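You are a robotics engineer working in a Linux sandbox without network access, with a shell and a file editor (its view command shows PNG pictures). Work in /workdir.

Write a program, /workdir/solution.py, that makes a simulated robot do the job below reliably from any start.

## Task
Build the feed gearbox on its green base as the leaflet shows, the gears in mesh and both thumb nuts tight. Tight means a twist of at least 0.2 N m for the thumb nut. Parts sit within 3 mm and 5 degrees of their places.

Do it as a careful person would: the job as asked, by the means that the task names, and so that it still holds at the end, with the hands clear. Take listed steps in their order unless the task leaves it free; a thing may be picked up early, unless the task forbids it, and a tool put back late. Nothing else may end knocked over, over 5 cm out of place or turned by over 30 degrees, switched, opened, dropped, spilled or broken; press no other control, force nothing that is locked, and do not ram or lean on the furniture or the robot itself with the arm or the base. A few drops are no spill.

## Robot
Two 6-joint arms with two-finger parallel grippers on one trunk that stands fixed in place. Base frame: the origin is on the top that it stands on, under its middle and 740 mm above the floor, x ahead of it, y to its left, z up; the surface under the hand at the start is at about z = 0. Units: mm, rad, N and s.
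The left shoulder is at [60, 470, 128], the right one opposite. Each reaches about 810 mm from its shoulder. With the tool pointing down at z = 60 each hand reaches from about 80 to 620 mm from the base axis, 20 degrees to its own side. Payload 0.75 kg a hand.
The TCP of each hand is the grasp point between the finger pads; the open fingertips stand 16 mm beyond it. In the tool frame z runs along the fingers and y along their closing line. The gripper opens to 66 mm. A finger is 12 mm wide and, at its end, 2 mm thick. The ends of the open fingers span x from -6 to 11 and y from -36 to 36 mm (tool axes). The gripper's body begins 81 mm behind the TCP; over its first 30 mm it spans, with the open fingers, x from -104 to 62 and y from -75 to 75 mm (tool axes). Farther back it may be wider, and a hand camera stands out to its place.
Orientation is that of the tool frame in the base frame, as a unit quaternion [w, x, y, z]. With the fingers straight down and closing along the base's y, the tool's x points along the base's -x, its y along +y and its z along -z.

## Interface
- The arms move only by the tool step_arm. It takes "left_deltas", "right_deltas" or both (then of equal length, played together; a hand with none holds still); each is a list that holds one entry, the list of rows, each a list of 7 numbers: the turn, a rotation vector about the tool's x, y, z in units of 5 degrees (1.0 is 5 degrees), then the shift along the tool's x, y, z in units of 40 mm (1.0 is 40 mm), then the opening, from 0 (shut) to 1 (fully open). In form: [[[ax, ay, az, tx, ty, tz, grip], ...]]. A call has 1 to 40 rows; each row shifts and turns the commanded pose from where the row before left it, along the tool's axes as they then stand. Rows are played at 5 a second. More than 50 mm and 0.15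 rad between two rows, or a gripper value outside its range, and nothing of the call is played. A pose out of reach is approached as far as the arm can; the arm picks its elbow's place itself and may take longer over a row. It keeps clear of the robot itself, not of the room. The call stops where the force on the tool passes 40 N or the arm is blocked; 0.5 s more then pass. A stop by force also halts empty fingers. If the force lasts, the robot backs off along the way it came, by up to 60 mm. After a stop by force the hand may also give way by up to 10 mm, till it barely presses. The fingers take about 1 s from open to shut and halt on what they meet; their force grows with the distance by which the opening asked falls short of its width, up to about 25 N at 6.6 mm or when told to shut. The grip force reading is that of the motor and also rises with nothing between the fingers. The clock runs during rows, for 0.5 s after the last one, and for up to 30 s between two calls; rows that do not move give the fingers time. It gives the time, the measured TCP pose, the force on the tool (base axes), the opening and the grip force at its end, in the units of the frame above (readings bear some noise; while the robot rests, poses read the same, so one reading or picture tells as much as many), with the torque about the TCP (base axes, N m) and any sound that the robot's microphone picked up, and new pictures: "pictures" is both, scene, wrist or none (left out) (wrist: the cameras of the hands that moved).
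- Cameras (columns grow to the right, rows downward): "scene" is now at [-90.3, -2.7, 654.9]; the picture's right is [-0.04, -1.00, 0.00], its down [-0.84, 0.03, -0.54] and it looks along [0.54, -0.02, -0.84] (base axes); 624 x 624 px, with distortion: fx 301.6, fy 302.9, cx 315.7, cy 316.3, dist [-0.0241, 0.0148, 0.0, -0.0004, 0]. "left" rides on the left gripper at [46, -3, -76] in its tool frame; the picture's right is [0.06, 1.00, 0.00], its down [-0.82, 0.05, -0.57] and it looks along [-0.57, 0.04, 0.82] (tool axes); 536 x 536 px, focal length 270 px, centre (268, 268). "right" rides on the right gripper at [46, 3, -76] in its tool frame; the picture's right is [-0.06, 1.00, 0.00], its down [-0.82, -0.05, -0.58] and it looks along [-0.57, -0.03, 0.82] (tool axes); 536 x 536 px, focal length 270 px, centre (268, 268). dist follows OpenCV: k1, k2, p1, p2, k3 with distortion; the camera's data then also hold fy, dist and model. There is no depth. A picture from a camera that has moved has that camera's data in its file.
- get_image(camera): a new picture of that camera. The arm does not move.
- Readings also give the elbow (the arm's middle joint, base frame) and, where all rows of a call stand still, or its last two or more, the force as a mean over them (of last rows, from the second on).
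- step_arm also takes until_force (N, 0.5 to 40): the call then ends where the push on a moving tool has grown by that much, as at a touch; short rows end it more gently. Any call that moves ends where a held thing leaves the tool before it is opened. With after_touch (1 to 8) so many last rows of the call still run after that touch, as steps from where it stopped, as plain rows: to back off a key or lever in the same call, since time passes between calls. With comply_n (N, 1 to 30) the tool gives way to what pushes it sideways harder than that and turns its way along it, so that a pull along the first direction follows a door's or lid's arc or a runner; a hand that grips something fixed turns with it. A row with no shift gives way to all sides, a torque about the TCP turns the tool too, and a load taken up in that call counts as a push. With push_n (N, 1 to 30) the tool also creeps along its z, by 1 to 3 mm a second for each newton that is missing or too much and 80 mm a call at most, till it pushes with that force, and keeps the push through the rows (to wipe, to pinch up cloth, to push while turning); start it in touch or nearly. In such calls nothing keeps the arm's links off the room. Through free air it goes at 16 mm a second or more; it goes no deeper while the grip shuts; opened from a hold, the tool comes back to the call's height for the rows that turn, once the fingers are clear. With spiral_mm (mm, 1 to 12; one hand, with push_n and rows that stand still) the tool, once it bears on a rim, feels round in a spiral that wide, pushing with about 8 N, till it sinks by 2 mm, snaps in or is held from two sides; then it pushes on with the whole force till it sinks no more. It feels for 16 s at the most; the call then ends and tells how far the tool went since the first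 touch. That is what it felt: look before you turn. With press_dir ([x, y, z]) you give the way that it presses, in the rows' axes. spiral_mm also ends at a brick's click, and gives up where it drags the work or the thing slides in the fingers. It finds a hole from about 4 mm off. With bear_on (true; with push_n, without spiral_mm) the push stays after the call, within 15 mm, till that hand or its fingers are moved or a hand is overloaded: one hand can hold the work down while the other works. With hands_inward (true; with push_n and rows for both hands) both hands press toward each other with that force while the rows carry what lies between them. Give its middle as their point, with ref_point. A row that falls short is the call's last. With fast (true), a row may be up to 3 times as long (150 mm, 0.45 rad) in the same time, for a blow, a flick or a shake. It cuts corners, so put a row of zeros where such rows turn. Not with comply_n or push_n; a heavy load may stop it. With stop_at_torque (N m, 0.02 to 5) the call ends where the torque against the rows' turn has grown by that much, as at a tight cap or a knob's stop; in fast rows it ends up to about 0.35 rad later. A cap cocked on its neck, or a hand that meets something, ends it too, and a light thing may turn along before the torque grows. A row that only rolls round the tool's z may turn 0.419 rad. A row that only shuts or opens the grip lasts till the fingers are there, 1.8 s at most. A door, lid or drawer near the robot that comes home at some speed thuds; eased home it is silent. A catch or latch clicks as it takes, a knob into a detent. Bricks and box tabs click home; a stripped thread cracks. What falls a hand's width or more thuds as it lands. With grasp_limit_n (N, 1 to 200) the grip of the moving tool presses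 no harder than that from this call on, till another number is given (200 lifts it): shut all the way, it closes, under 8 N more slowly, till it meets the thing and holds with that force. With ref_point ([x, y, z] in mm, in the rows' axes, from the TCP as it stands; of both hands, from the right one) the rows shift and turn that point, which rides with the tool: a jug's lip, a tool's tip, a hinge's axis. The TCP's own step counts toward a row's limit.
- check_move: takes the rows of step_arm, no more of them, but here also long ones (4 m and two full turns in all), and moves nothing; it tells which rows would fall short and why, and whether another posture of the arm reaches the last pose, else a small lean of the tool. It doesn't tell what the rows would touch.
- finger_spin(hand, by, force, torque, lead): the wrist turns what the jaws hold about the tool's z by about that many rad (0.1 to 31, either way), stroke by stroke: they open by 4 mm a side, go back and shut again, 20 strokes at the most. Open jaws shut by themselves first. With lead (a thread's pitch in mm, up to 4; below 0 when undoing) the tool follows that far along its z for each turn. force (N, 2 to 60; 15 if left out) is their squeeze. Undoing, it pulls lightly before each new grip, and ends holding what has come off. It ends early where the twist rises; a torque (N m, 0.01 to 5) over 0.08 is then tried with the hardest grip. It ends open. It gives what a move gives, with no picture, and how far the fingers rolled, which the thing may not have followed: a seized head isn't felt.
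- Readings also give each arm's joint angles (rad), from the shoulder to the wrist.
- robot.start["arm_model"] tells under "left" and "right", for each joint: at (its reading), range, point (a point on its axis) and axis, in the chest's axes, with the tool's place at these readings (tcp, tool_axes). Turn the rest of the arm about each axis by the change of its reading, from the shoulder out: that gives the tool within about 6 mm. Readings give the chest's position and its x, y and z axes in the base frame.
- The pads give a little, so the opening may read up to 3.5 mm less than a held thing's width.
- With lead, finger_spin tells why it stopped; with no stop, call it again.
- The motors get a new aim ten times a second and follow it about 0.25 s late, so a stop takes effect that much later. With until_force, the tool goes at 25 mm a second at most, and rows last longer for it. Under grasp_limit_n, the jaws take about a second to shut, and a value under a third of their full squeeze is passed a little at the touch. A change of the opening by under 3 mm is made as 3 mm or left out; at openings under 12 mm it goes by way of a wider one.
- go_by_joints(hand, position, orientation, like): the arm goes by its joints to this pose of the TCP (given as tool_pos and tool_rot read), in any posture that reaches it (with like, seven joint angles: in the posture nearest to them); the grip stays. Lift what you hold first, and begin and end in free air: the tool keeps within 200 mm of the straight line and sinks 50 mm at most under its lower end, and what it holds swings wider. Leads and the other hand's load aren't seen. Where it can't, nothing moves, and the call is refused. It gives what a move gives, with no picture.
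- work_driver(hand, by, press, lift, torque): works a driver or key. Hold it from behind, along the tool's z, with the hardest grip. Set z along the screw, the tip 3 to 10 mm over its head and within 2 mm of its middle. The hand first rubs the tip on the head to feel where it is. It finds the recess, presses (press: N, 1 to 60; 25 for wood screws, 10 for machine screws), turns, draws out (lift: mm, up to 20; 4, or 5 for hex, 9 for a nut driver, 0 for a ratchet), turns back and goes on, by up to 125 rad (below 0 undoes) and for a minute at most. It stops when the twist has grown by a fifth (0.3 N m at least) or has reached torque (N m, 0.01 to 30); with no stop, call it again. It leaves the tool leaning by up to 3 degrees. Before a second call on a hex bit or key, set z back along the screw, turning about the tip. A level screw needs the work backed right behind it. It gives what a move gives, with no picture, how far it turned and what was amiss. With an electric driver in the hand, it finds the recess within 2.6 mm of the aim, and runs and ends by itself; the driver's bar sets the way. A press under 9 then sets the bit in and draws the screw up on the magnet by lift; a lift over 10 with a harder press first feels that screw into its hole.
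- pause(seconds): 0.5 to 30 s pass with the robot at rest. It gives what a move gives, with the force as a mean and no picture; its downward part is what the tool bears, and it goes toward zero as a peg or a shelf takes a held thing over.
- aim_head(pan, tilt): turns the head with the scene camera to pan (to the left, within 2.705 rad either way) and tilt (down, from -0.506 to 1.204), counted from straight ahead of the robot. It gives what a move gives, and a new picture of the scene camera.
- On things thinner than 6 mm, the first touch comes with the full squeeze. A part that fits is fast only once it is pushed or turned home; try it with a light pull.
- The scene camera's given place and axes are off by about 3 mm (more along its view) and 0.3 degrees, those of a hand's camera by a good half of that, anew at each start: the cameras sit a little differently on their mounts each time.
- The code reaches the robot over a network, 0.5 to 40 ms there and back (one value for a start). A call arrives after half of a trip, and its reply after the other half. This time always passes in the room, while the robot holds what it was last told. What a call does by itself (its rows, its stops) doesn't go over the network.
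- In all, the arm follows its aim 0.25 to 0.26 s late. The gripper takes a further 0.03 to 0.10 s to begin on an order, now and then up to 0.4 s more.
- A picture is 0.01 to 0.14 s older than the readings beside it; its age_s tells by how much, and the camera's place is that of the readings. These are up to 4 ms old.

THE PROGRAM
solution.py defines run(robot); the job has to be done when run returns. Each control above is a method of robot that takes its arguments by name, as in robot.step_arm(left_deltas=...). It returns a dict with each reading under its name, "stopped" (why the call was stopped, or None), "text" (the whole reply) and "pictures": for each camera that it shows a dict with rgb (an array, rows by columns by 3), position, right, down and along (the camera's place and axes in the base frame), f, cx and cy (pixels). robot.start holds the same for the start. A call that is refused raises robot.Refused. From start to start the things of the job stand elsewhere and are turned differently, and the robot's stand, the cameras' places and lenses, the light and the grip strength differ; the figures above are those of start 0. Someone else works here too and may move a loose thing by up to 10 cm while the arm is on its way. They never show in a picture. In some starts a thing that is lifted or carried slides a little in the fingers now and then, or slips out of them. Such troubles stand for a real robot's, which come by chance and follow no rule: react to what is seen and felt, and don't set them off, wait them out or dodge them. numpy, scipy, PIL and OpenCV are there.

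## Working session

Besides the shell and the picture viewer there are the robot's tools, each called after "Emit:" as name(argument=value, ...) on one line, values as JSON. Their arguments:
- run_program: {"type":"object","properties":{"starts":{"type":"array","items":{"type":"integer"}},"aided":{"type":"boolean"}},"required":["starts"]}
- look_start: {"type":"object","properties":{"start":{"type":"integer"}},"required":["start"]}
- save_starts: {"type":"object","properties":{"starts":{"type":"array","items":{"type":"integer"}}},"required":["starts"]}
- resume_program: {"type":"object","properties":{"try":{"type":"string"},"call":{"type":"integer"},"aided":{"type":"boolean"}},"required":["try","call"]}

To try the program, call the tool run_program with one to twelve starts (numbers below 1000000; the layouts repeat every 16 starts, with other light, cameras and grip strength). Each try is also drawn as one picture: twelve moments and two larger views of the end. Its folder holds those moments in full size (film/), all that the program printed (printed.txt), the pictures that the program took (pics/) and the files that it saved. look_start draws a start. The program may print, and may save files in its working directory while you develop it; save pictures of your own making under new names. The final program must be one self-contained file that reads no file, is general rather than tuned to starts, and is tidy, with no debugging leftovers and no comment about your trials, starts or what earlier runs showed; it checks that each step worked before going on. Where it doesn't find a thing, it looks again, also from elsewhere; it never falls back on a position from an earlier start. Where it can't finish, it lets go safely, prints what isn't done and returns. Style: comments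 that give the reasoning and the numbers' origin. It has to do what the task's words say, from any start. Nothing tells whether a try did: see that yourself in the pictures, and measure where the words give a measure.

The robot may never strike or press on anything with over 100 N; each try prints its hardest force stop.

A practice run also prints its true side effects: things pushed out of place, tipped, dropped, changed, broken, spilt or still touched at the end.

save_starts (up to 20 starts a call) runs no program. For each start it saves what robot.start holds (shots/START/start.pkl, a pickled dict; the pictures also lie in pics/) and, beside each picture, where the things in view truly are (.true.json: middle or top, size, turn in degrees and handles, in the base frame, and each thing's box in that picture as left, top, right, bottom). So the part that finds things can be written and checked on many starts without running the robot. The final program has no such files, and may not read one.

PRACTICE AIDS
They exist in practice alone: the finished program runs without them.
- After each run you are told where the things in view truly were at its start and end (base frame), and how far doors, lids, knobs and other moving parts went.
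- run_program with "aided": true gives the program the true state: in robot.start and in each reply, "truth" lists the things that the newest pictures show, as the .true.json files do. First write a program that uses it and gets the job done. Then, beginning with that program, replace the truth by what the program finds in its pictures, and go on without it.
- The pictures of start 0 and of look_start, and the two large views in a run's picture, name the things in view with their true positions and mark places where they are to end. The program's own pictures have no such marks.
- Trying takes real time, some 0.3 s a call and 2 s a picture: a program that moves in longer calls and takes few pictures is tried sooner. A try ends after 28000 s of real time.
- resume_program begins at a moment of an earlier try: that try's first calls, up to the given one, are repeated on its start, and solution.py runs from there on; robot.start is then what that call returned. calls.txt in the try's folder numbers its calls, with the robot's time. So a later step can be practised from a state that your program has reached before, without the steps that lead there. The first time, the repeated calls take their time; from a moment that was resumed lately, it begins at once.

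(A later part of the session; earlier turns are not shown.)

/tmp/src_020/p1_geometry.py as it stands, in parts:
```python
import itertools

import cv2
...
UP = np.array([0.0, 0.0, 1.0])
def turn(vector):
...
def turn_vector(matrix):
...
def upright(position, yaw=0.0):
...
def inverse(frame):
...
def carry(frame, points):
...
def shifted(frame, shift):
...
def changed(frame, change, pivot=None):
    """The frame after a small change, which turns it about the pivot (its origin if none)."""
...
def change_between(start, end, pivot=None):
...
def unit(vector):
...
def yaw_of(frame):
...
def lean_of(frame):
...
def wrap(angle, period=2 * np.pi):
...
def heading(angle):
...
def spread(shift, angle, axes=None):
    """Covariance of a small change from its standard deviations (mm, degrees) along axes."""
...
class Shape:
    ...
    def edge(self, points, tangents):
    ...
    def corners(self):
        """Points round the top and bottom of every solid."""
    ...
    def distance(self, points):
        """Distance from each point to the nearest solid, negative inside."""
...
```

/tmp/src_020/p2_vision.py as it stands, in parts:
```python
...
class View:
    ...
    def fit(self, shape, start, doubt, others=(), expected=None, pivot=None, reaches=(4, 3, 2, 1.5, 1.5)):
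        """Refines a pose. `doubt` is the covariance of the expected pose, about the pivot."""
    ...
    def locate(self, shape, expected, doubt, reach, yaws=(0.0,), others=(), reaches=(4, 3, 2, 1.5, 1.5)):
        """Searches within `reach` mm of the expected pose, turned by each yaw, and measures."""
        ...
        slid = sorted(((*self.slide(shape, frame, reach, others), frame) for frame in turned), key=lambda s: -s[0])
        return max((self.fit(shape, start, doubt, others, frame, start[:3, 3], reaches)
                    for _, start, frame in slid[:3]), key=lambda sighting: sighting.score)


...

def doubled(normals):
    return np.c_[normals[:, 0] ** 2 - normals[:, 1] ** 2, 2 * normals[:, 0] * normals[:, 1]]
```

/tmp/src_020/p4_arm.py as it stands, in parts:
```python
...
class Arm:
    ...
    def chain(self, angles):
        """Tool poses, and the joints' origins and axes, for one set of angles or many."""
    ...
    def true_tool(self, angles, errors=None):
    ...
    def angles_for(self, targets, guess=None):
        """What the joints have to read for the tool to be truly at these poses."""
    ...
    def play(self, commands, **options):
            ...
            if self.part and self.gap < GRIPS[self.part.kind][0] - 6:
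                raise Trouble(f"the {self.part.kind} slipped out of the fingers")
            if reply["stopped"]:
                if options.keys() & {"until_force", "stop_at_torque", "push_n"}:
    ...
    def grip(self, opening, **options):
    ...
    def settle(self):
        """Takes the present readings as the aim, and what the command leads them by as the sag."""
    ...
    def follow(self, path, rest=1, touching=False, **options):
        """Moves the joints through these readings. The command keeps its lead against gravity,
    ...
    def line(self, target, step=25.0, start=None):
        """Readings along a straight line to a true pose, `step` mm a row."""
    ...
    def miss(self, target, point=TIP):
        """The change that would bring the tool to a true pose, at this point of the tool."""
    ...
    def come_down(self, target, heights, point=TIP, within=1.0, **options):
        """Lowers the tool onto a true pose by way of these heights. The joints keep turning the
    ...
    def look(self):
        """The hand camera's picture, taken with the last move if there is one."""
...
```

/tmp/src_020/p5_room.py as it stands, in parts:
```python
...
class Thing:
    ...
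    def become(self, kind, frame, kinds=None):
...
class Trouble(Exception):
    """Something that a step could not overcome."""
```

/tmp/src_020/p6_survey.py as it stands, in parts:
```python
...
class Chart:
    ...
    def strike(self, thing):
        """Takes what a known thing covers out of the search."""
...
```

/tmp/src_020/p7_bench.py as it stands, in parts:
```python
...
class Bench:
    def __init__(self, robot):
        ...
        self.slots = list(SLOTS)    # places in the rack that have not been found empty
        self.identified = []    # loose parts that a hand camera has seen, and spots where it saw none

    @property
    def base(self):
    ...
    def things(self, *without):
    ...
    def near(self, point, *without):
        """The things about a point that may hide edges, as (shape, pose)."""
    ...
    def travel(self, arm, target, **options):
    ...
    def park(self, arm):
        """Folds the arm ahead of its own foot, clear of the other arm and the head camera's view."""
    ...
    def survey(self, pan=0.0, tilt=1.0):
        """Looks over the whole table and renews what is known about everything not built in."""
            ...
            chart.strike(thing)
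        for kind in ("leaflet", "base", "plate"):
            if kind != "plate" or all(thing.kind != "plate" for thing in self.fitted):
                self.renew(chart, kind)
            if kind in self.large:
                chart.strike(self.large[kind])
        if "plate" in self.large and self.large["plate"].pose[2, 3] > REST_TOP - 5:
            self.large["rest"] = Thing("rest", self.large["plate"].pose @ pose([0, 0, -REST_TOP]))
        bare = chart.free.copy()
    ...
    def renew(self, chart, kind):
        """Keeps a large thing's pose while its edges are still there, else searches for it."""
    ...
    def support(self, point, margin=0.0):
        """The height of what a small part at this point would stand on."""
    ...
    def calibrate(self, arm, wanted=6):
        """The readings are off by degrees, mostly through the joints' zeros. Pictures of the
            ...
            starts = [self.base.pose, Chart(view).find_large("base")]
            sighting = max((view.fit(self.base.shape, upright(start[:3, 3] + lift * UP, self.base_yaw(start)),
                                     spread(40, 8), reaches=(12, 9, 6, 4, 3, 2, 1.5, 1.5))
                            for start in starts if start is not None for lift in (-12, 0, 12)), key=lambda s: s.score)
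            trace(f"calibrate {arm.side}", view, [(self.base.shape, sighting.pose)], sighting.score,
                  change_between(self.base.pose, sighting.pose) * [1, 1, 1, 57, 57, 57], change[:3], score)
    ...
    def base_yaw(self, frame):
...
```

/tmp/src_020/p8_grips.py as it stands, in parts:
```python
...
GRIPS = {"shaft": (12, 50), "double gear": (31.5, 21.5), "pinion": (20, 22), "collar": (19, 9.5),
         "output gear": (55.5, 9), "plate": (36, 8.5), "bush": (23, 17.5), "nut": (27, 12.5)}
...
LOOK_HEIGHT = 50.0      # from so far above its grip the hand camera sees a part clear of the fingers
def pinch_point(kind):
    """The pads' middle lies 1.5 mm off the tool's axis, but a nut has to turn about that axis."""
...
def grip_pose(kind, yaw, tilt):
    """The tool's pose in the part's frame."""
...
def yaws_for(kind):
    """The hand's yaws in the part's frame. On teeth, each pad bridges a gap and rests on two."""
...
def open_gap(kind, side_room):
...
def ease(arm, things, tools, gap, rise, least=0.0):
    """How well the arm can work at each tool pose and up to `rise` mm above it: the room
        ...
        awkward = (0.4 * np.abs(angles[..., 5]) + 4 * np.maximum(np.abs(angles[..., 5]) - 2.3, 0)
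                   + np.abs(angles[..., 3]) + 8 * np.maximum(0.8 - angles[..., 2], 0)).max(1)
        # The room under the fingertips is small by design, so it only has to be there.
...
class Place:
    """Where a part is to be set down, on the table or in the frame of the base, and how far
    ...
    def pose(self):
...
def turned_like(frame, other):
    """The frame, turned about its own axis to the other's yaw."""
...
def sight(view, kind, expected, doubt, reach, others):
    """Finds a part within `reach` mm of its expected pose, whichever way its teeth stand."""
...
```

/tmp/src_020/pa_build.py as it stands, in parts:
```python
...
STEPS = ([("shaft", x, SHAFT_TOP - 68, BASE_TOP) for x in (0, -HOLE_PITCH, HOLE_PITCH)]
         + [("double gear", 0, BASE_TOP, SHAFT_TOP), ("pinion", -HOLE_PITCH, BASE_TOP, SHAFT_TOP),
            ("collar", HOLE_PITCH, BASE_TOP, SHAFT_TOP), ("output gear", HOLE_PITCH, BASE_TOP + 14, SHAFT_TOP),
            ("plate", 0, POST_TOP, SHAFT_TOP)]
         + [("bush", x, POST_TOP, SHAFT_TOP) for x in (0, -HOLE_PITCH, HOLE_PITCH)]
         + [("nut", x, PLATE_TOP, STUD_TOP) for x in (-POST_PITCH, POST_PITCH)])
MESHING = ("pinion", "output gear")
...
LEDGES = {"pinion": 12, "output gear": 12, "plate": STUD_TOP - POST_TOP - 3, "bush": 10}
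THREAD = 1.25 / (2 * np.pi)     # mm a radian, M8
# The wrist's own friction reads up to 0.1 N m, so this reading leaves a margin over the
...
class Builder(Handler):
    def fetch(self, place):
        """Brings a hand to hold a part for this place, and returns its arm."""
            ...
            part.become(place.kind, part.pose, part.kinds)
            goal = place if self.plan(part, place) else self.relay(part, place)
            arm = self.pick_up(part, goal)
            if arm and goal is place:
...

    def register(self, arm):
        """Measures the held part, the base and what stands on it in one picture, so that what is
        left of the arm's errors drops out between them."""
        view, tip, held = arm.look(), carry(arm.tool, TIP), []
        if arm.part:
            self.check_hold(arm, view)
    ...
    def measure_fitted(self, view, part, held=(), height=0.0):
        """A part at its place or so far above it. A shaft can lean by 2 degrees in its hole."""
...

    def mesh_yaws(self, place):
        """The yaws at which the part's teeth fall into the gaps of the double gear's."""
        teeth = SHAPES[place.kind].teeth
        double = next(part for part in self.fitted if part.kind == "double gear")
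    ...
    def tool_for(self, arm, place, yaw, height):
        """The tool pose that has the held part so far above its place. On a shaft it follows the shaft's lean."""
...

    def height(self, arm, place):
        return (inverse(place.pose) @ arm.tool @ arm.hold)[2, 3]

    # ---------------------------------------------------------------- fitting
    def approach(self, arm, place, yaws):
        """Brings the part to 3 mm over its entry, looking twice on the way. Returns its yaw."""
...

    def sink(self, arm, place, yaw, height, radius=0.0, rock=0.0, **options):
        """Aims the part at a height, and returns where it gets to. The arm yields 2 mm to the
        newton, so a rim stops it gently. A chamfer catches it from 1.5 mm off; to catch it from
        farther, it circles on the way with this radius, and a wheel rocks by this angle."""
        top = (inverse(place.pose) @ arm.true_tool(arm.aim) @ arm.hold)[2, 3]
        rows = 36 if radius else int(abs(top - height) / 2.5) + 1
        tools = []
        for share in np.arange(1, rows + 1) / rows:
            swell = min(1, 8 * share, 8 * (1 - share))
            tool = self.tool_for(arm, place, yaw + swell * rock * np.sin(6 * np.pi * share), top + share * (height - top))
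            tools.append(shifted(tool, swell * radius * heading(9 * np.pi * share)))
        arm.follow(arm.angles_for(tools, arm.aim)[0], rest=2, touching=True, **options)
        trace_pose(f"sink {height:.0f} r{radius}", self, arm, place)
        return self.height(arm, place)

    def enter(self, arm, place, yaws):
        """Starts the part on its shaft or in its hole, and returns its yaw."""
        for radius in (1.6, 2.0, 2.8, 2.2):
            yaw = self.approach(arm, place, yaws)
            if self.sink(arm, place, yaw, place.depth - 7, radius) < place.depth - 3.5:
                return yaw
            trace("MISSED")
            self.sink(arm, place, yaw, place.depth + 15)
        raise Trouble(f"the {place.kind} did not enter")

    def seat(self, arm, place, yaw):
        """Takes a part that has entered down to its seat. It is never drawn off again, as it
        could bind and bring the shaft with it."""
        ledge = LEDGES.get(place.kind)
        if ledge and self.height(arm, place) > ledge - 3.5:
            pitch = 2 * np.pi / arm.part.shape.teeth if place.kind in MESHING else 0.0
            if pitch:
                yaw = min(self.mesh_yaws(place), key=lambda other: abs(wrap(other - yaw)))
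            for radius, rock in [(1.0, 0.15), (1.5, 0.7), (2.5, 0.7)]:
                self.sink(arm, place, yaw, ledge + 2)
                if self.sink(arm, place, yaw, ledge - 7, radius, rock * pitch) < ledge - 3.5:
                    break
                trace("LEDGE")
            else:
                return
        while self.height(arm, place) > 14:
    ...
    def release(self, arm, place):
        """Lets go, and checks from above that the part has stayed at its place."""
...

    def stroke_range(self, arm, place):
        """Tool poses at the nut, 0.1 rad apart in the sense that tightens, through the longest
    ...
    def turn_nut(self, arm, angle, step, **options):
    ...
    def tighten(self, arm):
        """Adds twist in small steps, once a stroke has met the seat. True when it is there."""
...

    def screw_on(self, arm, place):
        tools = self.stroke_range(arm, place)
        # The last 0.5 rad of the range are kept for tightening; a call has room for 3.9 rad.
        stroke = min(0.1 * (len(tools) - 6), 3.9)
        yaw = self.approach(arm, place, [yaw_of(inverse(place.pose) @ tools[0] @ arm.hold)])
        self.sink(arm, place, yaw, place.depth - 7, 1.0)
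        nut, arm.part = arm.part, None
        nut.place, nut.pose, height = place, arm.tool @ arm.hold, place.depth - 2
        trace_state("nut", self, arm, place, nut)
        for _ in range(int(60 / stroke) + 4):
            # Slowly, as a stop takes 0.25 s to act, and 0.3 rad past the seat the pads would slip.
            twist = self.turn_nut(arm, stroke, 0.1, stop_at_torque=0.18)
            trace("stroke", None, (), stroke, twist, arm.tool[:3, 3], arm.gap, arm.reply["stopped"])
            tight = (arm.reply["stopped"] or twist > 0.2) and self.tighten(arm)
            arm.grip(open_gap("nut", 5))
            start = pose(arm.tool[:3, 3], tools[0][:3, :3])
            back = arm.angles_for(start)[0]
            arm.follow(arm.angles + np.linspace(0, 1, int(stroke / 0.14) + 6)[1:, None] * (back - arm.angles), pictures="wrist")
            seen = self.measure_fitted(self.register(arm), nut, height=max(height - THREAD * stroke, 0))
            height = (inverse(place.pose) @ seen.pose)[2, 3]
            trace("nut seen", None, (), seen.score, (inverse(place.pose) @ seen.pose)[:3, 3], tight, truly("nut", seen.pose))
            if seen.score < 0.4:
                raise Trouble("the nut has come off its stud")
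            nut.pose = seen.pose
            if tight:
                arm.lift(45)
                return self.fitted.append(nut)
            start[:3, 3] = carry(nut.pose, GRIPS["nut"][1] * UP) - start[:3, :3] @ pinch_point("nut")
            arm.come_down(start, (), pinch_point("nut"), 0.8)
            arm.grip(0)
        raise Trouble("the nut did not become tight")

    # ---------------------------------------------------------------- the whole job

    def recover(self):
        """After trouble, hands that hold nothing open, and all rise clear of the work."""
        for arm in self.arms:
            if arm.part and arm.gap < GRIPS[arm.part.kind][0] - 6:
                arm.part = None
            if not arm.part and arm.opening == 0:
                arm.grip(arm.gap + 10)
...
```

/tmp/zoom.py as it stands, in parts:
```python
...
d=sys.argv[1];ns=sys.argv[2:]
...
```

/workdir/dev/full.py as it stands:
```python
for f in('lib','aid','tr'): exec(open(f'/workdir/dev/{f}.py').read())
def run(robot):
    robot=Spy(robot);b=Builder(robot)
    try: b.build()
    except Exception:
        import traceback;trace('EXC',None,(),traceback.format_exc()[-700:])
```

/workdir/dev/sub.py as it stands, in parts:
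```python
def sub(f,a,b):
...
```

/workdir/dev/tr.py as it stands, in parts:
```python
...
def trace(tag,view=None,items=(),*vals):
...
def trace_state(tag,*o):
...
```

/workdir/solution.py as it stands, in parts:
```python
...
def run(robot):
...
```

```bash
cd /workdir; cat > src/p9_handling.py <<'E'


# ======================================================================================
# Handling: finding a part, picking it up and setting it down.
# ======================================================================================

class Handler(Bench):
    def plan(self, part, place, arms=None):
        """The best way to take the part to the place, as (merit, arm, tool pose at the part), or None."""
        grips = np.array([grip_pose(part.kind, yaw, tilt) for tilt in place.tilts for yaw in yaws_for(part.kind)])
        tools, best, rows = part.pose @ grips, None, (len(place.tilts), -1)
        for arm in arms or self.arms:
            take = ease(arm, self.things(), tools, open_gap(part.kind, 7), LOOK_HEIGHT)
            if np.isinf(take).all():
                continue
            give = ease(arm, self.things(part), place.pose @ grips, open_gap(part.kind, 4), place.rise)
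            # A hand that is already over the part should not turn far from where it has measured.
            if arms:
                take -= 3 * np.linalg.norm(turn_vector(tools[:, :3, :3] @ arm.tool[:3, :3].T), axis=1)
            # Grips within about 40 mm and 40 degrees of one that has failed come last.
            for failed in self.failed_grips:
                take -= 15 * np.exp(-(((tools - failed) / [1, 1, 1, 40]) ** 2).sum((1, 2)))
            merit = take.reshape(rows) + (give.reshape(rows).max(1) - 0.1 * np.abs(place.tilts) / DEG)[:, None]
            if np.isfinite(merit.max()) and (best is None or merit.max() > best[0]):
                best = merit.max(), arm, tools[merit.argmax()]
        return best

    def free_spots(self, part, place):
        """Free places on the table from which a hand can take the part to the place, best first."""
        spots = np.array([[x, y, 0.0] for x in range(100, 501, 25) for y in range(-300, 301, 25)])
        room = np.min([thing.shape.distance(carry(inverse(thing.pose), spots + 5 * UP)) for thing in self.things(part)], 0)
        room -= SHAPES[part.kind].corners()[:, 0].max()
        first, second = (min(self.arms, key=lambda arm: np.linalg.norm(arm.shoulder - frame[:3, 3]))
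                         for frame in (part.pose, place.pose))
        stretch = sum(np.maximum(np.linalg.norm(spots - arm.shoulder * [1, 1, 0], axis=1) - 520, 0) for arm in (first, second))
        detour = np.linalg.norm(spots - place.pose[:3, 3], axis=1)
        for k in np.argsort(0.3 * stretch + 0.03 * detour - np.minimum(room, 45))[:40]:
            spot = Place(part.kind, upright(spots[k], yaw_of(self.base.pose)))
            if room[k] > 18 and self.plan(Thing(part.kind, spot.pose), place):
                yield spot

    # ---------------------------------------------------------------- picking up

    def examine(self, arm, part, reach):
        """Measures a loose part in the hand camera's picture and settles what it is and how it lies."""
        view, others = arm.look(), self.near(part.pose[:3, 3], part)
        found = {kind: self.find_resting(view, kind, part.pose, reach, others) for kind in part.kinds}
        # Where one shape is a part of another, both fit: the one that explains more edges wins.
        best = max(sighting.score for sighting in found.values())
        kind = max(found, key=lambda name: (found[name].score - 0.7 * best) * found[name].count)
        trace(f"examine {kind}", view, [(SHAPES[kind], found[kind].pose, others)], *[x for k, s in found.items() for x in (k, s.score, s.count)], found[kind].pose[:3, 3], lean_of(found[kind].pose) / DEG, truly(kind, found[kind].pose))
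        if found[kind].score < 0.45:
            part.kinds = ()
            self.clear_slot(part)
        else:
            part.become(kind, found[kind].pose)
        if part in self.loose and part not in self.identified:
            self.identified.append(part)
        return bool(part.kinds)

    def find_resting(self, view, kind, rough, reach, others):
        """A part near a rough pose: standing level, or else leaning on an edge."""
        place, yaw, shape = rough[:3, 3], yaw_of(rough), SHAPES[kind]

        def standing(height):
            return sight(view, kind, upright([*place[:2], height], yaw), spread([10, 10, 0.8], [1, 1, 10]), reach, others)

        if kind in ("shaft", "plate"):
            return standing(place[2])
        radius = shape.corners()[:, 0].max()
        around = [self.support(place + (radius + 6) * heading(angle)) for angle in np.arange(12) * np.pi / 6]
        # Each reading has to beat the plainest by a margin, as more freedom always fits a little
        # better. The few edges of a small round part tell its lean much less surely than teeth do.
        level = self.support(place)
        tries = [(0.04 * (height != level), standing(height)) for height in {level, *around}]
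        if np.ptp(around):
            # The rim rests on the lower level, and the underside on the edge of the higher one.
            uphill = unit(sum((height - min(around)) * heading(k * np.pi / 6) for k, height in enumerate(around)))
            for lean in np.array([12, 20, 30]) * DEG:
                start = pose([*place[:2], min(around) + radius * np.sin(lean)], turn(lean * np.cross(uphill, UP)) @ turn(yaw * UP))
                tries.append((0.06 if shape.teeth else 0.18, sight(view, kind, start, spread([10, 10, 2], [4, 4, 10]), reach, others)))
        return max(tries, key=lambda option: option[1].score - option[0])[1]

    def pick_up(self, part, place):
        """Takes the part in a grip that suits the place. Returns the arm, or None if the hand
        camera shows that the survey was wrong about the part."""
        _, arm, tool = self.plan(part, place)
        arm.opening = open_gap(part.kind, 7)
        self.travel(arm, shifted(tool, LOOK_HEIGHT * UP), pictures="wrist")
        found = self.examine(arm, part, 16) and part.kind == place.kind
        # A second look, from just over the part, has to bear out the one that the hand was aimed by.
        for _ in range(3):
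            plan = found and self.plan(part, place, [arm])
            if not plan:
                break
            planned, tool = part.pose, plan[2]
            change = change_between(arm.tool, tool)
            if np.linalg.norm(change[3:]) > 20 * DEG or np.hypot(*change[:2]) > 25:
                self.travel(arm, shifted(tool, LOOK_HEIGHT * UP))
            arm.follow(arm.line(shifted(tool, 24 * UP), 10), pictures="wrist")
            found = self.examine(arm, part, 5)
            if found and np.linalg.norm((part.pose - planned)[:3, 3]) < 6:
                seen = part.pose if part.kind == "plate" else turned_like(part.pose, planned)
                self.close_on(arm, part, seen @ inverse(planned) @ tool)
                self.forget(part)
                arm.lift(LOOK_HEIGHT, pictures="wrist")
                self.check_hold(arm, arm.look())
                return arm
            arm.lift(LOOK_HEIGHT - 24)
        return None

    def close_on(self, arm, part, tool):
        """Lowers the open fingers round the part, to this tool pose, and closes them."""
        self.failed_grips.append(tool)      # until it has worked
        arm.come_down(tool, (8, 0), within=1.1)
        if np.linalg.norm(arm.miss(tool)[:3]) > 4:
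            raise Trouble(f"the {arm.side} hand did not get down to the {part.kind}")
        arm.grip(0)
        trace("closed", None, (), arm.gap, arm.miss(tool)[:3])
        # The pads give a little, so the opening reads up to 3.5 mm less than the width.
        if not -4 < arm.gap - GRIPS[part.kind][0] < 2:
            raise Trouble(f"the fingers closed to {arm.gap} mm, which is not the {part.kind}'s width")
        self.failed_grips.pop()
        arm.part, arm.hold = part, inverse(arm.tool) @ part.pose
        arm.hold[1, 3] -= carry(arm.hold, GRIPS[part.kind][1] * UP)[1]    # closing has centred it
        arm.first_hold = arm.hold

    def clear_slot(self, part):
        rack = self.large.get("rack")
        self.slots = [slot for slot in self.slots
                      if not rack or np.linalg.norm(carry(rack.pose, slot[1]) - part.pose[:3, 3]) > 20]

    def forget(self, part):
        self.clear_slot(part)
        self.large = {kind: thing for kind, thing in self.large.items() if thing is not part}
        self.loose = [thing for thing in self.loose if thing is not part]
        self.identified = [thing for thing in self.identified if thing is not part]

    def check_hold(self, arm, view):
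        """Measures where the part sits in the fingers. As a rule it is where it was taken. It can
        also sink between the pads or swivel, but such a reading has to fit clearly better."""
        shape, axes, taken = arm.part.shape, arm.tool[:3, :3], arm.tool @ arm.first_hold
        pinch = carry(arm.tool, pinch_point(arm.part.kind))
        others, reaches = self.near(pinch), (5, 3, 2, 1.5, 1.5)
        found = steady = view.fit(shape, arm.tool @ arm.hold, spread([1, 0.4, 0.8], [0.6, 0.8, 2], axes),
                                  others, taken, pinch, reaches)
        sunk = clearest(view.fit(shape, shifted(taken, -drop * UP), spread([0.6, 0.6, 5], [0.8, 0.8, 2]),
                                 others, None, pinch, reaches) for drop in (2, 5, 8, 12, 16))
        if sunk.score > steady.score + 0.025 and (taken - sunk.pose)[2, 3] > 2.3:
            found = sunk
        if found.score < 0.6:
            starts = [changed(taken, np.r_[axes @ [x, 0, z], axes[:, 1] * swivel * DEG], pinch)
                      for x, z, swivel in itertools.product((-4, 0, 4), (0, 5), (-14, 0, 14))]
            swivelled = clearest(view.fit(shape, start, spread([3, 0.4, 3], [1.5, 8, 4], axes),
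                                          others, None, pinch, (8, *reaches)) for start in starts)
            if swivelled.score > found.score + 0.15:
                found = swivelled
        trace(f"hold {arm.part.kind}", view, [(shape, found.pose, others)], steady.score, found.score, "SLID" * (found is not steady), change_between(arm.first_hold, inverse(arm.tool) @ found.pose, pinch_point(arm.part.kind)) * [1, 1, 1, 57, 57, 57], arm.gap, truly(arm.part.kind, found.pose))
        # In shade or glare a part can't be measured. While the opening tells that it is
        # there, the hold as last seen is the best that is known.
        if found.score > 0.3:
            arm.hold = inverse(arm.tool) @ found.pose
            if found is not steady:
                arm.first_hold = arm.hold

    # ---------------------------------------------------------------- setting down

    def best_yaw(self, arm, place, yaws):
        """The most convenient of these yaws for the held part at the place, or None if none will do."""
        goals = np.array([place.pose @ upright([0, 0, 0], yaw) for yaw in yaws])
        merit = ease(arm, self.things(), goals @ inverse(arm.hold), open_gap(place.kind, 4), place.rise, -2.5)
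        return yaws[merit.argmax()] if np.isfinite(merit.max()) else None

    def bring(self, arm, place, yaws):
        """Carries the part over its place, turned by one of these yaws, which it returns."""
        yaw = self.best_yaw(arm, place, yaws)
        if yaw is None:
            raise Trouble(f"the hand can't set the {place.kind} down in this grip")
        self.travel(arm, place.pose @ upright(place.rise * UP, yaw) @ inverse(arm.hold), pictures="wrist")
        return yaw

    def set_aside(self, arm, place):
        """Stands the part on the table. The soft arm presses with about 2 N for the last 5 mm."""
        goal = place.pose @ upright([0, 0, 0], self.bring(arm, place, yaws_for(place.kind)))
        self.check_hold(arm, arm.look())
        arm.follow(arm.line(shifted(goal, 6 * UP) @ inverse(arm.hold), 8))
        arm.follow(arm.line(shifted(goal, -5 * UP) @ inverse(arm.hold), 2), rest=2)
        part, arm.part = arm.part, None
        part.pose = arm.tool @ arm.hold
        self.loose.append(part)
        self.identified.append(part)
        arm.grip(open_gap(part.kind, 4))
        arm.lift(LOOK_HEIGHT)
E
cat > /tmp/e1.py <<'E'
exec(open('/workdir/dev/sub.py').read())
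sub('p2_vision.py','''        return max((self.fit(shape, start, doubt, others, frame, start[:3, 3], reaches)
                    for _, start, frame in slid[:3]), key=lambda sighting: sighting.score)
''','''        return clearest(self.fit(shape, start, doubt, others, frame, start[:3, 3], reaches) for _, start, frame in slid[:3])
''')
sub('p2_vision.py','''def doubled(normals):''','''def clearest(sightings):
    return max(sightings, key=lambda sighting: sighting.score)


def doubled(normals):''')
sub('p7_bench.py','''            sighting = max((view.fit(self.base.shape, upright(start[:3, 3] + lift * UP, self.base_yaw(start)),
                                     spread(40, 8), reaches=(12, 9, 6, 4, 3, 2, 1.5, 1.5))
                            for start in starts if start is not None for lift in (-12, 0, 12)), key=lambda s: s.score)
''','''            sighting = clearest(view.fit(self.base.shape, upright(start[:3, 3] + lift * UP, self.base_yaw(start)),
                                         spread(40, 8), reaches=(12, 9, 6, 4, 3, 2, 1.5, 1.5))
                                for start in starts if start is not None for lift in (-12, 0, 12))
''')
sub('p7_bench.py','''and spots where it saw none
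''','''and spots where it saw none
        self.failed_grips = []
''')
sub('p4_arm.py','''                raise Trouble(f"the {self.part.kind} slipped out of the fingers")
''','''                kind, self.part = self.part.kind, None
                raise Trouble(f"the {kind} slipped out of the fingers")
''')
sub('p8_grips.py','''                   + np.abs(angles[..., 3]) + 8 * np.maximum(0.8 - angles[..., 2], 0)).max(1)''','''                   + np.abs(angles[..., 3]) + 8 * np.maximum(np.abs(angles[..., 2] - 1.55) - 0.75, 0)).max(1)''')
E
python3 /tmp/e1.py; grep -ah " hold " runs/0{18,20}*/trace.txt | sed 's/  */ /g' | python3 -c "
import sys,re,collections,numpy as np
D=collections.defaultdict(list)
for l in sys.stdin:
    m=re.search(r'hold ([a-z ]+) ([\d.-]+) ',l); D[m[1]].append(float(m[2]))
for k,v in D.items(): print(k,len(v),np.percentile(v,[0,2,10,50]).round(2))"
```

```text
shaft 171 [0.26 0.6  0.68 0.75]
double gear 62 [0.65 0.66 0.7  0.76]
pinion 57 [0.47 0.48 0.59 0.69]
collar 71 [0.63 0.67 0.72 0.8 ]
output gear 49 [0.09 0.54 0.63 0.68]
plate 49 [0.74 0.76 0.79 0.85]
bush 151 [0.09 0.24 0.67 0.75]
nut 91 [0.46 0.5  0.54 0.67]
```

```bash
cd /workdir; grep -a " hold " runs/0{18,20}*/trace.txt | sed 's/  */ /g' | python3 -c "
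import sys,re
for l in sys.stdin:
    m=re.search(r'hold ([a-z ]+) ([\d.-]+) ',l)
    if float(m[2])<0.46: print(l[5:170].strip())"; cat /tmp/zoom.py
```

```text
018_start0/trace.txt:017 c26 hold shaft 0.26 0.64 SLID [ 1.51 0.03 14.83 -0.06 0.97 0.02] 10.80 T[-4, 0, 1] tilt 0
018_start4/trace.txt:164 c179 hold bush 0.22 0.24 [ 0.49 0.05 0.09 0.03 -0.07 0.02] 23.00 T[1, -1, 6] tilt 51
018_start4/trace.txt:166 c183 hold bush 0.09 0.44 SLID [ 5.67 -0.5 3.67 -1.56 4.12 -1.69] 22.30 T[6, -10, 10] tilt 21
018_start4/trace.txt:168 c184 hold bush 0.19 0.25 [-0.05 -0.12 -0. 0.01 0.09 -0.34] 22.30 T[5, -8, 10] tilt 17
018_start4/trace.txt:170 c188 hold bush 0.24 0.28 [ 0.17 0.06 -0.36 -0.06 0.28 0.19] 22.30 T[6, -9, 10] tilt 18
020_start10/trace.txt:112 c150 hold output gear 0.09 0.63 SLID [-0.72 -0.05 5.39 -0.12 -0.62 -0.24] 55.00 T[5, -4, 0] tilt 1
import sys,cv2,numpy as np
d=sys.argv[1];ns=sys.argv[2:]
ims=[cv2.imread(f'/workdir/runs/{d}/tr/{int(n):03d}.jpg') for n in ns]
def cr(im,n):
    o=im[400:900,290:790].copy();cv2.putText(o,n,(3,16),0,.6,(0,255,255),2);return o
ims=[cr(im,n) for im,n in zip(ims,ns)]
c=min(len(ims),3 if len(ims)!=4 else 2)
while len(ims)%c: ims.append(ims[0]*0)
cv2.imwrite('/tmp/m.png',np.vstack([np.hstack(ims[i:i+c]) for i in range(0,len(ims),c)]))
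```

```bash
cd /workdir; cat > /tmp/e2.py <<'E'
exec(open('/workdir/dev/sub.py').read())
sub('p9_handling.py','''        # In shade or glare a part can't be measured. While the opening tells that it is
        # there, the hold as last seen is the best that is known.
        if found.score > 0.3:
            arm.hold = inverse(arm.tool) @ found.pose
            if found is not steady:
                arm.first_hold = arm.hold
''','''        if found.score < 0.3:
            raise Trouble(f"the {arm.part.kind} can't be made out in the fingers")
        arm.hold = inverse(arm.tool) @ found.pose
        if found is not steady:
            arm.first_hold = arm.hold
''')
sub('p9_handling.py','''        self.check_hold(arm, arm.look())
        arm.follow(arm.line(shifted(goal, 6''','''        with contextlib.suppress(Trouble):      # it has to be put down however it is held
            self.check_hold(arm, arm.look())
        arm.follow(arm.line(shifted(goal, 6''')
sub('p1_geometry.py','import itertools\n','import contextlib\nimport itertools\n')
s=open('/workdir/src/pa_build.py').read()
a=s.index('    def sink(');
s=s[:a]+'''    def sink(self, arm, place, yaw, height, radius=0.0, rock=0.0, **options):
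        """Aims the part at a height, and returns where it gets to. The arm yields 2 mm to the
        newton, so a rim stops it gently. A chamfer catches it from 1.5 mm off; to catch it from
        farther, it circles on the way with this radius, and a wheel rocks by this angle. The
        last rows run straight, so that the part is not left pressed to one side."""
        top = (inverse(place.pose) @ arm.true_tool(arm.aim) @ arm.hold)[2, 3]
        rows = 38 if radius else int(abs(top - height) / 2.5) + 1
        tools = []
        for share in np.arange(1, rows + 1) / rows:
            swell = np.clip(8 * min(share, 0.88 - share), 0, 1)
            tool = self.tool_for(arm, place, yaw + swell * rock * np.sin(7 * np.pi * share), top + share * (height - top))
            tools.append(shifted(tool, swell * radius * heading(10 * np.pi * share)))
        arm.follow(arm.angles_for(tools, arm.aim)[0], rest=2, touching=True, **options)
        trace_pose(f"sink {height:.0f} r{radius}", self, arm, place)
        return self.offset(arm, place)[2]

    def pass_edge(self, arm, place, yaw, edge, radius, rock=0.0):
        """Feels the part past an edge at this height, and tells whether it has got past."""
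        height = self.sink(arm, place, yaw, edge - 8, radius, rock)
        # Friction in the joints can hold the arm back by some mm, which a firmer push tells from a rim.
        if edge - 4 < height < edge - 0.5:
            height = self.sink(arm, place, yaw, edge - 13)
        return height < edge - 4

    def enter(self, arm, place):
        """Starts the part on its shaft or stud, or in its hole."""
        for radius in (1.6, 2.2, 2.8, 2.0):
            yaw = self.approach(arm, place, self.yaws_at(arm, place))
            if place.kind == "nut":
                # A nut stays on the tip until it is turned, so the picture has to tell.
                self.sink(arm, place, yaw, place.depth - 7, radius - 0.6, pictures="wrist")
                self.register(arm)
                trace_pose("nut on", self, arm, place)
                if np.hypot(*self.offset(arm, place)[:2]) < 2:
                    return
            elif self.pass_edge(arm, place, yaw, place.depth, radius):
                return
            trace("MISSED")
            self.sink(arm, place, yaw, place.depth + 15)
        raise Trouble(f"the {place.kind} did not enter")

    def seat(self, arm, place):
        """Takes a part that has entered down to its seat, or as far as it will go."""
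        turned = yaw_of(inverse(place.pose) @ arm.tool @ arm.hold)
        yaw = min(self.yaws_at(arm, place), key=lambda other: abs(wrap(other - turned)))
        ledge = LEDGES.get(place.kind)
        if ledge and self.offset(arm, place)[2] > ledge - 4:
            pitch = 2 * np.pi / arm.part.shape.teeth if place.kind in MESHING else 0.0
            for radius, rock in [(1.0, 0.15), (1.5, 0.7), (2.5, 0.7)]:
                self.sink(arm, place, yaw, ledge + 2)
                if self.pass_edge(arm, place, yaw, ledge, radius, rock * pitch):
                    break
                trace("LEDGE")
            else:
                return
        while self.offset(arm, place)[2] > 14:
            aim = max(self.offset(arm, place)[2] - 15, 4)
            if self.sink(arm, place, yaw, aim) > aim + 6 and self.sink(arm, place, yaw, aim, 1.5) > aim + 6:
                trace("JAMMED")
                return
        if self.sink(arm, place, yaw, -4) > SEATED:
            trace("HIGH")
            self.sink(arm, place, yaw, -6, 1.3)

    def find_at(self, arm, place, left):
        """The part that the hand camera sees at the place or above it, or None. `left` is the
        part that the fingers have just let go of there, if any."""
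        if np.linalg.norm((arm.tool - place.pose)[:2, 3]) > 80:
            return None
        part = left or Thing(place.kind, place.pose)
        part.place = place
        view = self.register(arm, [(part.shape, part.pose)] if left else [])
        heights = {0, LEDGES.get(place.kind, 0), np.clip((part.pose - place.pose)[2, 3], 0, place.depth)}
        # The edges of an empty place can agree by up to 0.55; a higher reading has to fit clearly better.
        tries = [(0.1 * (height > 0), self.measure_fitted(view, part, height=height)) for height in heights]
        seen = max(tries, key=lambda option: option[1].score - option[0])[1]
        trace("released", None, (), seen.score, seen.count, (inverse(place.pose) @ seen.pose)[:3, 3], truly(part.kind, seen.pose))
        part.pose = seen.pose
        return part if seen.score > (0.35 if left else 0.6) else None

    def take_again(self, arm, part):
        """Grips a part that has stopped short of its seat."""
        trace("AGAIN")
        if part.kind == "nut":
            tool = shifted(self.stroke_range(arm, part.place)[0], (part.pose - part.place.pose)[:3, 3])
        else:
            plan = self.plan(part, part.place, [arm])
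            if not plan:
                raise Trouble(f"the hand has no room to take the {part.kind} again")
            tool = plan[2]
        arm.grip(open_gap(part.kind, 5))
        self.travel(arm, shifted(tool, LOOK_HEIGHT * UP))
        arm.follow(arm.line(shifted(tool, 24 * UP), 10))
        self.close_on(arm, part, tool)
        arm.settle()

    # ---------------------------------------------------------------- the nuts

'''+s[s.index('    def stroke_range('):s.index('    def screw_on(')]+'''    def screw_on(self, arm, place):
        """Turns the nut down stroke by stroke, looking at it before each new grip, until it is tight."""
        tools = self.stroke_range(arm, place)
        # The last 0.5 rad of the range are kept for tightening; a call has room for 3.9 rad.
        stroke = min(0.1 * (len(tools) - 6), 3.9)
        height, turned = min(self.offset(arm, place)[2], place.depth - 2), 0.0
        nut, arm.part = arm.part, None
        nut.place, nut.pose = place, arm.tool @ arm.hold
        trace_state("nut", self, arm, place, nut)
        # The thread needs about 40 rad.
        while turned < 75:
            # Slowly, as a stop takes 0.25 s to act, and 0.3 rad past the seat the pads would slip.
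            twist = self.turn_nut(arm, stroke, 0.1, stop_at_torque=0.18)
            trace("stroke", None, (), stroke, twist, arm.tool[:3, 3], arm.gap, arm.reply["stopped"])
            turned += stroke
            tight = (arm.reply["stopped"] or twist > 0.2) and self.tighten(arm)
            arm.grip(open_gap("nut", 5))
            start = pose(arm.tool[:3, 3], tools[0][:3, :3])
            back = arm.angles_for(start)[0]
            arm.follow(arm.angles + np.linspace(0, 1, int(stroke / 0.14) + 6)[1:, None] * (back - arm.angles), pictures="wrist")
            seen = self.measure_fitted(self.register(arm), nut, height=max(height - THREAD * stroke, 0))
            height = (inverse(place.pose) @ seen.pose)[2, 3]
            trace("nut seen", None, (), seen.score, (inverse(place.pose) @ seen.pose)[:3, 3], tight, truly("nut", seen.pose))
            if seen.score < 0.4:
                raise Trouble("the nut has come off its stud")
            nut.pose = seen.pose
            # A nut that binds at the top of its thread gives twist as well. From so close the
            # picture tells its height only to 3 mm, so having been turned far counts too.
            if tight and (height < SEATED or turned > 28 and height < 6):
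                self.fitted.append(nut)
                return arm.lift(45)
            start[:3, 3] = carry(nut.pose, GRIPS["nut"][1] * UP) - start[:3, :3] @ pinch_point("nut")
            arm.come_down(start, (), pinch_point("nut"), 0.8)
            arm.grip(0)
        raise Trouble("the nut did not become tight")

    # ---------------------------------------------------------------- the whole job

    def free_hands(self, place):
        """Empties the hands and raises them clear. A part that has entered is let go where it
        is, and returned: drawn off again, it could bind and bring its shaft with it."""
        left = None
        for arm in self.arms:
            if arm.part:
                offset = self.offset(arm, place)
                if np.hypot(*offset[:2]) < 6 and offset[2] < place.depth - 3:
                    left, arm.part = arm.part, None
                    left.pose = arm.tool @ arm.hold
            if arm.opening == 0 and not arm.part:
                arm.grip(max(arm.gap + 8, open_gap(place.kind, 4)))
                arm.lift(20 if place.kind == "shaft" else 45, pictures="wrist")
            elif arm.tool[2, 3] < 120:
                arm.lift(45)
            if arm.part:
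                self.survey()
                arm.part.pose = arm.tool @ arm.hold
                spots = (spot for spot in self.free_spots(arm.part, place) if self.best_yaw(arm, spot, yaws_for(spot.kind)) is not None)
                self.set_aside(arm, first(spots, f"there is no place to put the {place.kind} down"))
        return left

    def fit_part(self, place):
        """Fits a part and checks it. Each round goes on from wherever the one before has left it."""
        arm = None
        for attempt in range(7):
            try:
                left = self.free_hands(place) if attempt else None
                part = arm and self.find_at(arm, place, left)
                if not part:
                    arm = None
                    arm = self.fetch(place)
                    self.enter(arm, place)
                elif place.kind != "nut" and (part.pose - place.pose)[2, 3] < SEATED:
                    return self.fitted.append(part)
                else:
                    self.take_again(arm, part)
                if place.kind == "nut":
                    return self.screw_on(arm, place)
                self.seat(arm, place)
            except (Trouble, self.robot.Refused) as trouble:
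                trace("TROUBLE", None, (), trouble)
                print(f"Trouble with the {place.kind}: {trouble}.")
                trace_state("trouble", self, place)
        raise Trouble(f"the {place.kind} could not be fitted")

    def build(self, first=0):
        if not first:
            self.survey()
            for arm in self.arms:
                self.calibrate(arm)
        for step, (kind, x, z, entry) in list(enumerate(STEPS))[first:]:
            trace_state(f"step{step}", self)
            self.fit_part(Place(kind, pose([x, 0, z]), self.base, entry - z))
        for arm in self.arms:
            self.park(arm)
        trace("DONE")
'''
open('/workdir/src/pa_build.py','w').write(s)
sub('pa_build.py','''THREAD = ''','''SEATED = 3.5    # the pictures put a part that is on its seat 0 to 2 mm above it
THREAD = ''')
sub('pa_build.py','''            goal = place if self.plan(part, place) else self.relay(part, place)
''','''            # Where no single grip takes it there, it is stood on the table on the way.
            goals = itertools.chain([place], self.free_spots(part, place))
            goal = first((goal for goal in goals if self.plan(part, goal)), f"no hand can bring the {part.kind} to its place")
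''')
sub('pa_build.py','''    def register(self, arm):
        """Measures the held part, the base and what stands on it in one picture, so that what is
        left of the arm's errors drops out between them."""
        view, tip, held = arm.look(), carry(arm.tool, TIP), []
''','''    def register(self, arm, held=()):
        """Measures the held part, the base and what stands on it in one picture, so that what is
        left of the arm's errors drops out between them."""
        view, tip, held = arm.look(), carry(arm.tool, TIP), list(held)
''')
sub('pa_build.py','''    def height(self, arm, place):
        return (inverse(place.pose) @ arm.tool @ arm.hold)[2, 3]
''','''    def offset(self, arm, place):
        """Where the held part is, seen from its place."""
        return (inverse(place.pose) @ arm.tool @ arm.hold)[:3, 3]
''')
sub('pa_build.py','''    def mesh_yaws(self, place):
        """The yaws at which the part's teeth fall into the gaps of the double gear's."""
''','''    def yaws_at(self, arm, place):
        """The yaws that the held part may have at its place: for a nut, that at the start of a
        stroke; for a wheel, those at which its teeth fall into the gaps of the double gear's."""
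        if place.kind == "nut":
            return [yaw_of(inverse(place.pose) @ self.stroke_range(arm, place)[0] @ arm.hold)]
        if place.kind not in MESHING:
            return yaws_for(place.kind)
''')
sub('p5_room.py','''    """Something that a step could not overcome."""
''','''    """Something that a step could not overcome."""


def first_of(options, complaint):
    for option in options:
        return option
    raise Trouble(complaint)
''')
s=open('/workdir/src/pa_build.py').read().replace('= first((goal','= first_of((goal').replace('first(spots,','first_of(spots,');open('/workdir/src/pa_build.py','w').write(s)
E
python3 /tmp/e2.py; python3 -c "
exec(open('/workdir/dev/full.py').read())"; grep -n "self.height\|mesh_yaws\|let_go\|relay" src/*.py
```

```text
(no output)
```

```bash
cd /workdir; cat > /tmp/e3.py <<'E'
exec(open('/workdir/dev/sub.py').read())
s=open('/workdir/src/pa_build.py').read()
a,b=s.index('    def free_hands('),s.index('    def build(')
s=s[:a]+'''    def release(self, place):
        """Opens the hands and raises them clear. A part that has entered is let go where it is,
        and returned: drawn off again, it could bind and bring its shaft along. Any other is kept."""
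        left = None
        for arm in self.arms:
            if arm.part:
                offset = self.offset(arm, place)
                if np.hypot(*offset[:2]) < 6 and offset[2] < place.depth - 3:
                    left, arm.part = arm.part, None
                    left.pose = arm.tool @ arm.hold
            if arm.opening == 0 and not arm.part:
                arm.grip(max(arm.gap + 8, open_gap(place.kind, 4)))
                arm.lift(20 if place.kind == "shaft" else 45, pictures="wrist")
            elif arm.tool[2, 3] < 120:
                arm.lift(45)
        return left

    def put_down(self, place):
        """Stands what a hand still holds on the table, so that it can be taken in a fresh grip."""
        for arm in self.arms:
            if arm.part:
                arm.part.pose = arm.tool @ arm.hold
                spots = (spot for spot in self.free_spots(arm.part, place)
                         if self.best_yaw(arm, spot, yaws_for(spot.kind)) is not None)
                self.set_aside(arm, first_of(spots, f"there is no room to put the {place.kind} down"))

    def fit_part(self, place):
        """Fits a part and checks it. Each round goes on from wherever the one before has left it."""
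        arm, troubled = None, False
        for attempt in range(8):
            try:
                left = self.release(place) if attempt else None
                if troubled:
                    self.survey()
                troubled = False
                self.put_down(place)
                part = arm and self.find_at(arm, place, left)
                if not part:
                    arm = None      # nothing is at the place, even if the next line fails
                    arm = self.fetch(place)
                    self.enter(arm, place)
                elif place.kind != "nut" and (part.pose - place.pose)[2, 3] < SEATED:
                    return self.fitted.append(part)
                else:
                    self.take_again(arm, part)
                if place.kind == "nut":
                    return self.screw_on(arm, place)
                self.seat(arm, place)
            except (Trouble, self.robot.Refused) as trouble:
                trace("TROUBLE", None, (), trouble)
                print(f"Trouble with the {place.kind}: {trouble}.")
                troubled = True
                trace_state("trouble", self, place)
        raise Trouble(f"the {place.kind} could not be fitted")

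'''+s[b:]
open('/workdir/src/pa_build.py','w').write(s)
sub('pa_build.py','''        if np.linalg.norm((arm.tool - place.pose)[:2, 3]) > 80:
            return None
        part = left or Thing(place.kind, place.pose)
        part.place = place
        view = self.register(arm, [(part.shape, part.pose)] if left else [])
        heights = {0, LEDGES.get(place.kind, 0), np.clip((part.pose - place.pose)[2, 3], 0, place.depth)}
''','''        part = left or Thing(place.kind, place.pose)
        part.place = place
        if np.linalg.norm((arm.tool - place.pose)[:2, 3]) > 60:
            arm.opening = open_gap(part.kind, 7)
            self.travel(arm, shifted(self.grip_at(arm, part), (place.depth + 30) * UP), pictures="wrist")
        view = self.register(arm, [(part.shape, part.pose)] if left else [])
        heights = {0, LEDGES.get(place.kind, 6), np.clip((part.pose - place.pose)[2, 3], 0, place.depth)}
''')
sub('pa_build.py','''    def take_again(self, arm, part):
        """Grips a part that has stopped short of its seat."""
        trace("AGAIN")
        if part.kind == "nut":
            tool = shifted(self.stroke_range(arm, part.place)[0], (part.pose - part.place.pose)[:3, 3])
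        else:
            plan = self.plan(part, part.place, [arm])
            if not plan:
                raise Trouble(f"the hand has no room to take the {part.kind} again")
            tool = plan[2]
        arm.grip''','''    def grip_at(self, arm, part):
        """A tool pose that grips a part at its place or above it."""
        if part.kind == "nut":
            return shifted(self.stroke_range(arm, part.place)[0], (part.pose - part.place.pose)[:3, 3])
        plan = self.plan(part, part.place, [arm])
        if not plan:
            raise Trouble(f"the hand has no room to take the {part.kind} again")
        return plan[2]

    def take_again(self, arm, part):
        """Grips a part that has stopped short of its seat."""
        trace("AGAIN")
        tool = self.grip_at(arm, part)
        arm.grip''')
sub('p9_handling.py','''        self.loose.append(part)
        self.identified.append(part)
''','''        if part.kind == "plate":
            self.large["plate"] = part
        else:
            self.loose.append(part)
            self.identified.append(part)
''')
sub('p7_bench.py','''        for kind in ("leaflet", "base", "plate"):
            if kind != "plate" or all(thing.kind != "plate" for thing in self.fitted):
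                self.renew(chart, kind)
            if kind in self.large:
                chart.strike(self.large[kind])
        if "plate" in self.large and self.large["plate"].pose[2, 3] > REST_TOP - 5:
            self.large["rest"]''','''        taken = [part.kind for part in self.fitted + [arm.part for arm in self.arms] if part]
        for kind in ("leaflet", "base", "plate"):
            if kind not in taken:
                self.renew(chart, kind)
            if kind in self.large:
                chart.strike(self.large[kind])
        if "plate" in self.large and "rest" not in self.large:
            self.large["rest"]''')
E
python3 /tmp/e3.py; python3 -c "
exec(open('/workdir/dev/full.py').read())"; python3 /tmp/mvd.py 2>&1 | head -20; cat /tmp/mvd.py | head -20
```

```text
for f in('lib','aid','tr'): exec(open(f'/workdir/dev/{f}.py').read())
for d in sorted(sum([glob.glob(f'/workdir/runs/{a}*') for a in sys.argv[1:]],[])):
    seen={};out=[]
    for fn in sorted(glob.glob(d+'/tr/*.pkl')):
        dd=pickle.load(open(fn,'rb'))
        if not dd['truth']: continue
        for t in truth_list({'truth':dd['truth']}):
            c=np.array(t['centre']);k=t['name'];L=seen.setdefault(k,[])
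            if t['foot_top_z'][0]<23 and not any(np.linalg.norm(c-p)<5 for p in L):
                n={'gear shaft':6,'flanged bush':3,'thumb nut':2}.get(k,1)
                L.append(c)
                if len(L)>n and not(abs(c[2]-35)<2 and k in('small pinion','double gear')) and not(k=='spacer collar' and abs(c[2]-29)<2): out.append(f"{fn[-7:-4]} {k} {c.astype(int).tolist()} t{t['tilt']}")
    print(d[-11:],out)
```

View /workdir/start0/pics/000_scene.png

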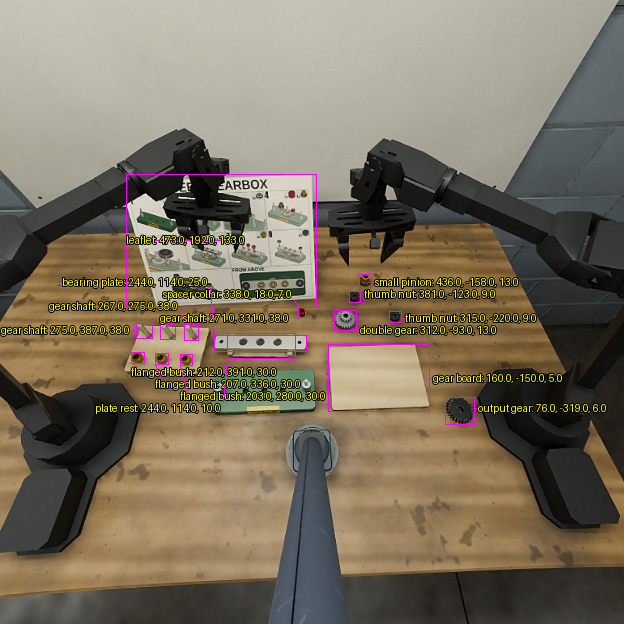

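```bash
cd /workdir; cat > /tmp/e4.py <<'E'
exec(open('/workdir/dev/sub.py').read())
sub('p9_handling.py','''        if kind in ("shaft", "plate"):
            return standing(place[2])
        radius = shape.corners()[:, 0].max()
        around = [self.support(place + (radius + 6) * heading(angle)) for angle in np.arange(12) * np.pi / 6]
        # Each reading has to beat the plainest by a margin, as more freedom always fits a little
        # better. The few edges of a small round part tell its lean much less surely than teeth do.
        level = self.support(place)
        tries = [(0.04 * (height != level), standing(height)) for height in {level, *around}]
        if np.ptp(around):
''','''        # Each reading has to beat the plainest by a margin, as more freedom always fits a little
        # better. The few edges of a small round part tell its lean much less surely than teeth do.
        radius = shape.corners()[:, 0].max()
        around = [self.support(place + (radius + 6) * heading(angle)) for angle in np.arange(12) * np.pi / 6]
        level = place[2] if kind in ("shaft", "plate") else self.support(place)
        tries = [(0.05 * (height != level), standing(height)) for height in {level, *around}]
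        if kind == "plate":
            tries.append((0.1, view.locate(shape, upright([*place[:2], REST_TOP / 2], yaw), spread([10, 10, 6], [5, 5, 5]),
                                           reach, others=others, reaches=(12, 9, 6, 4, 3, 2, 1.5, 1.5))))
        elif np.ptp(around) and kind != "shaft":
''')
E
python3 /tmp/e4.py; cp dev/full.py solution.py; python3 -c "
exec(open('/workdir/dev/full.py').read())"
```

```text
(no output)
```

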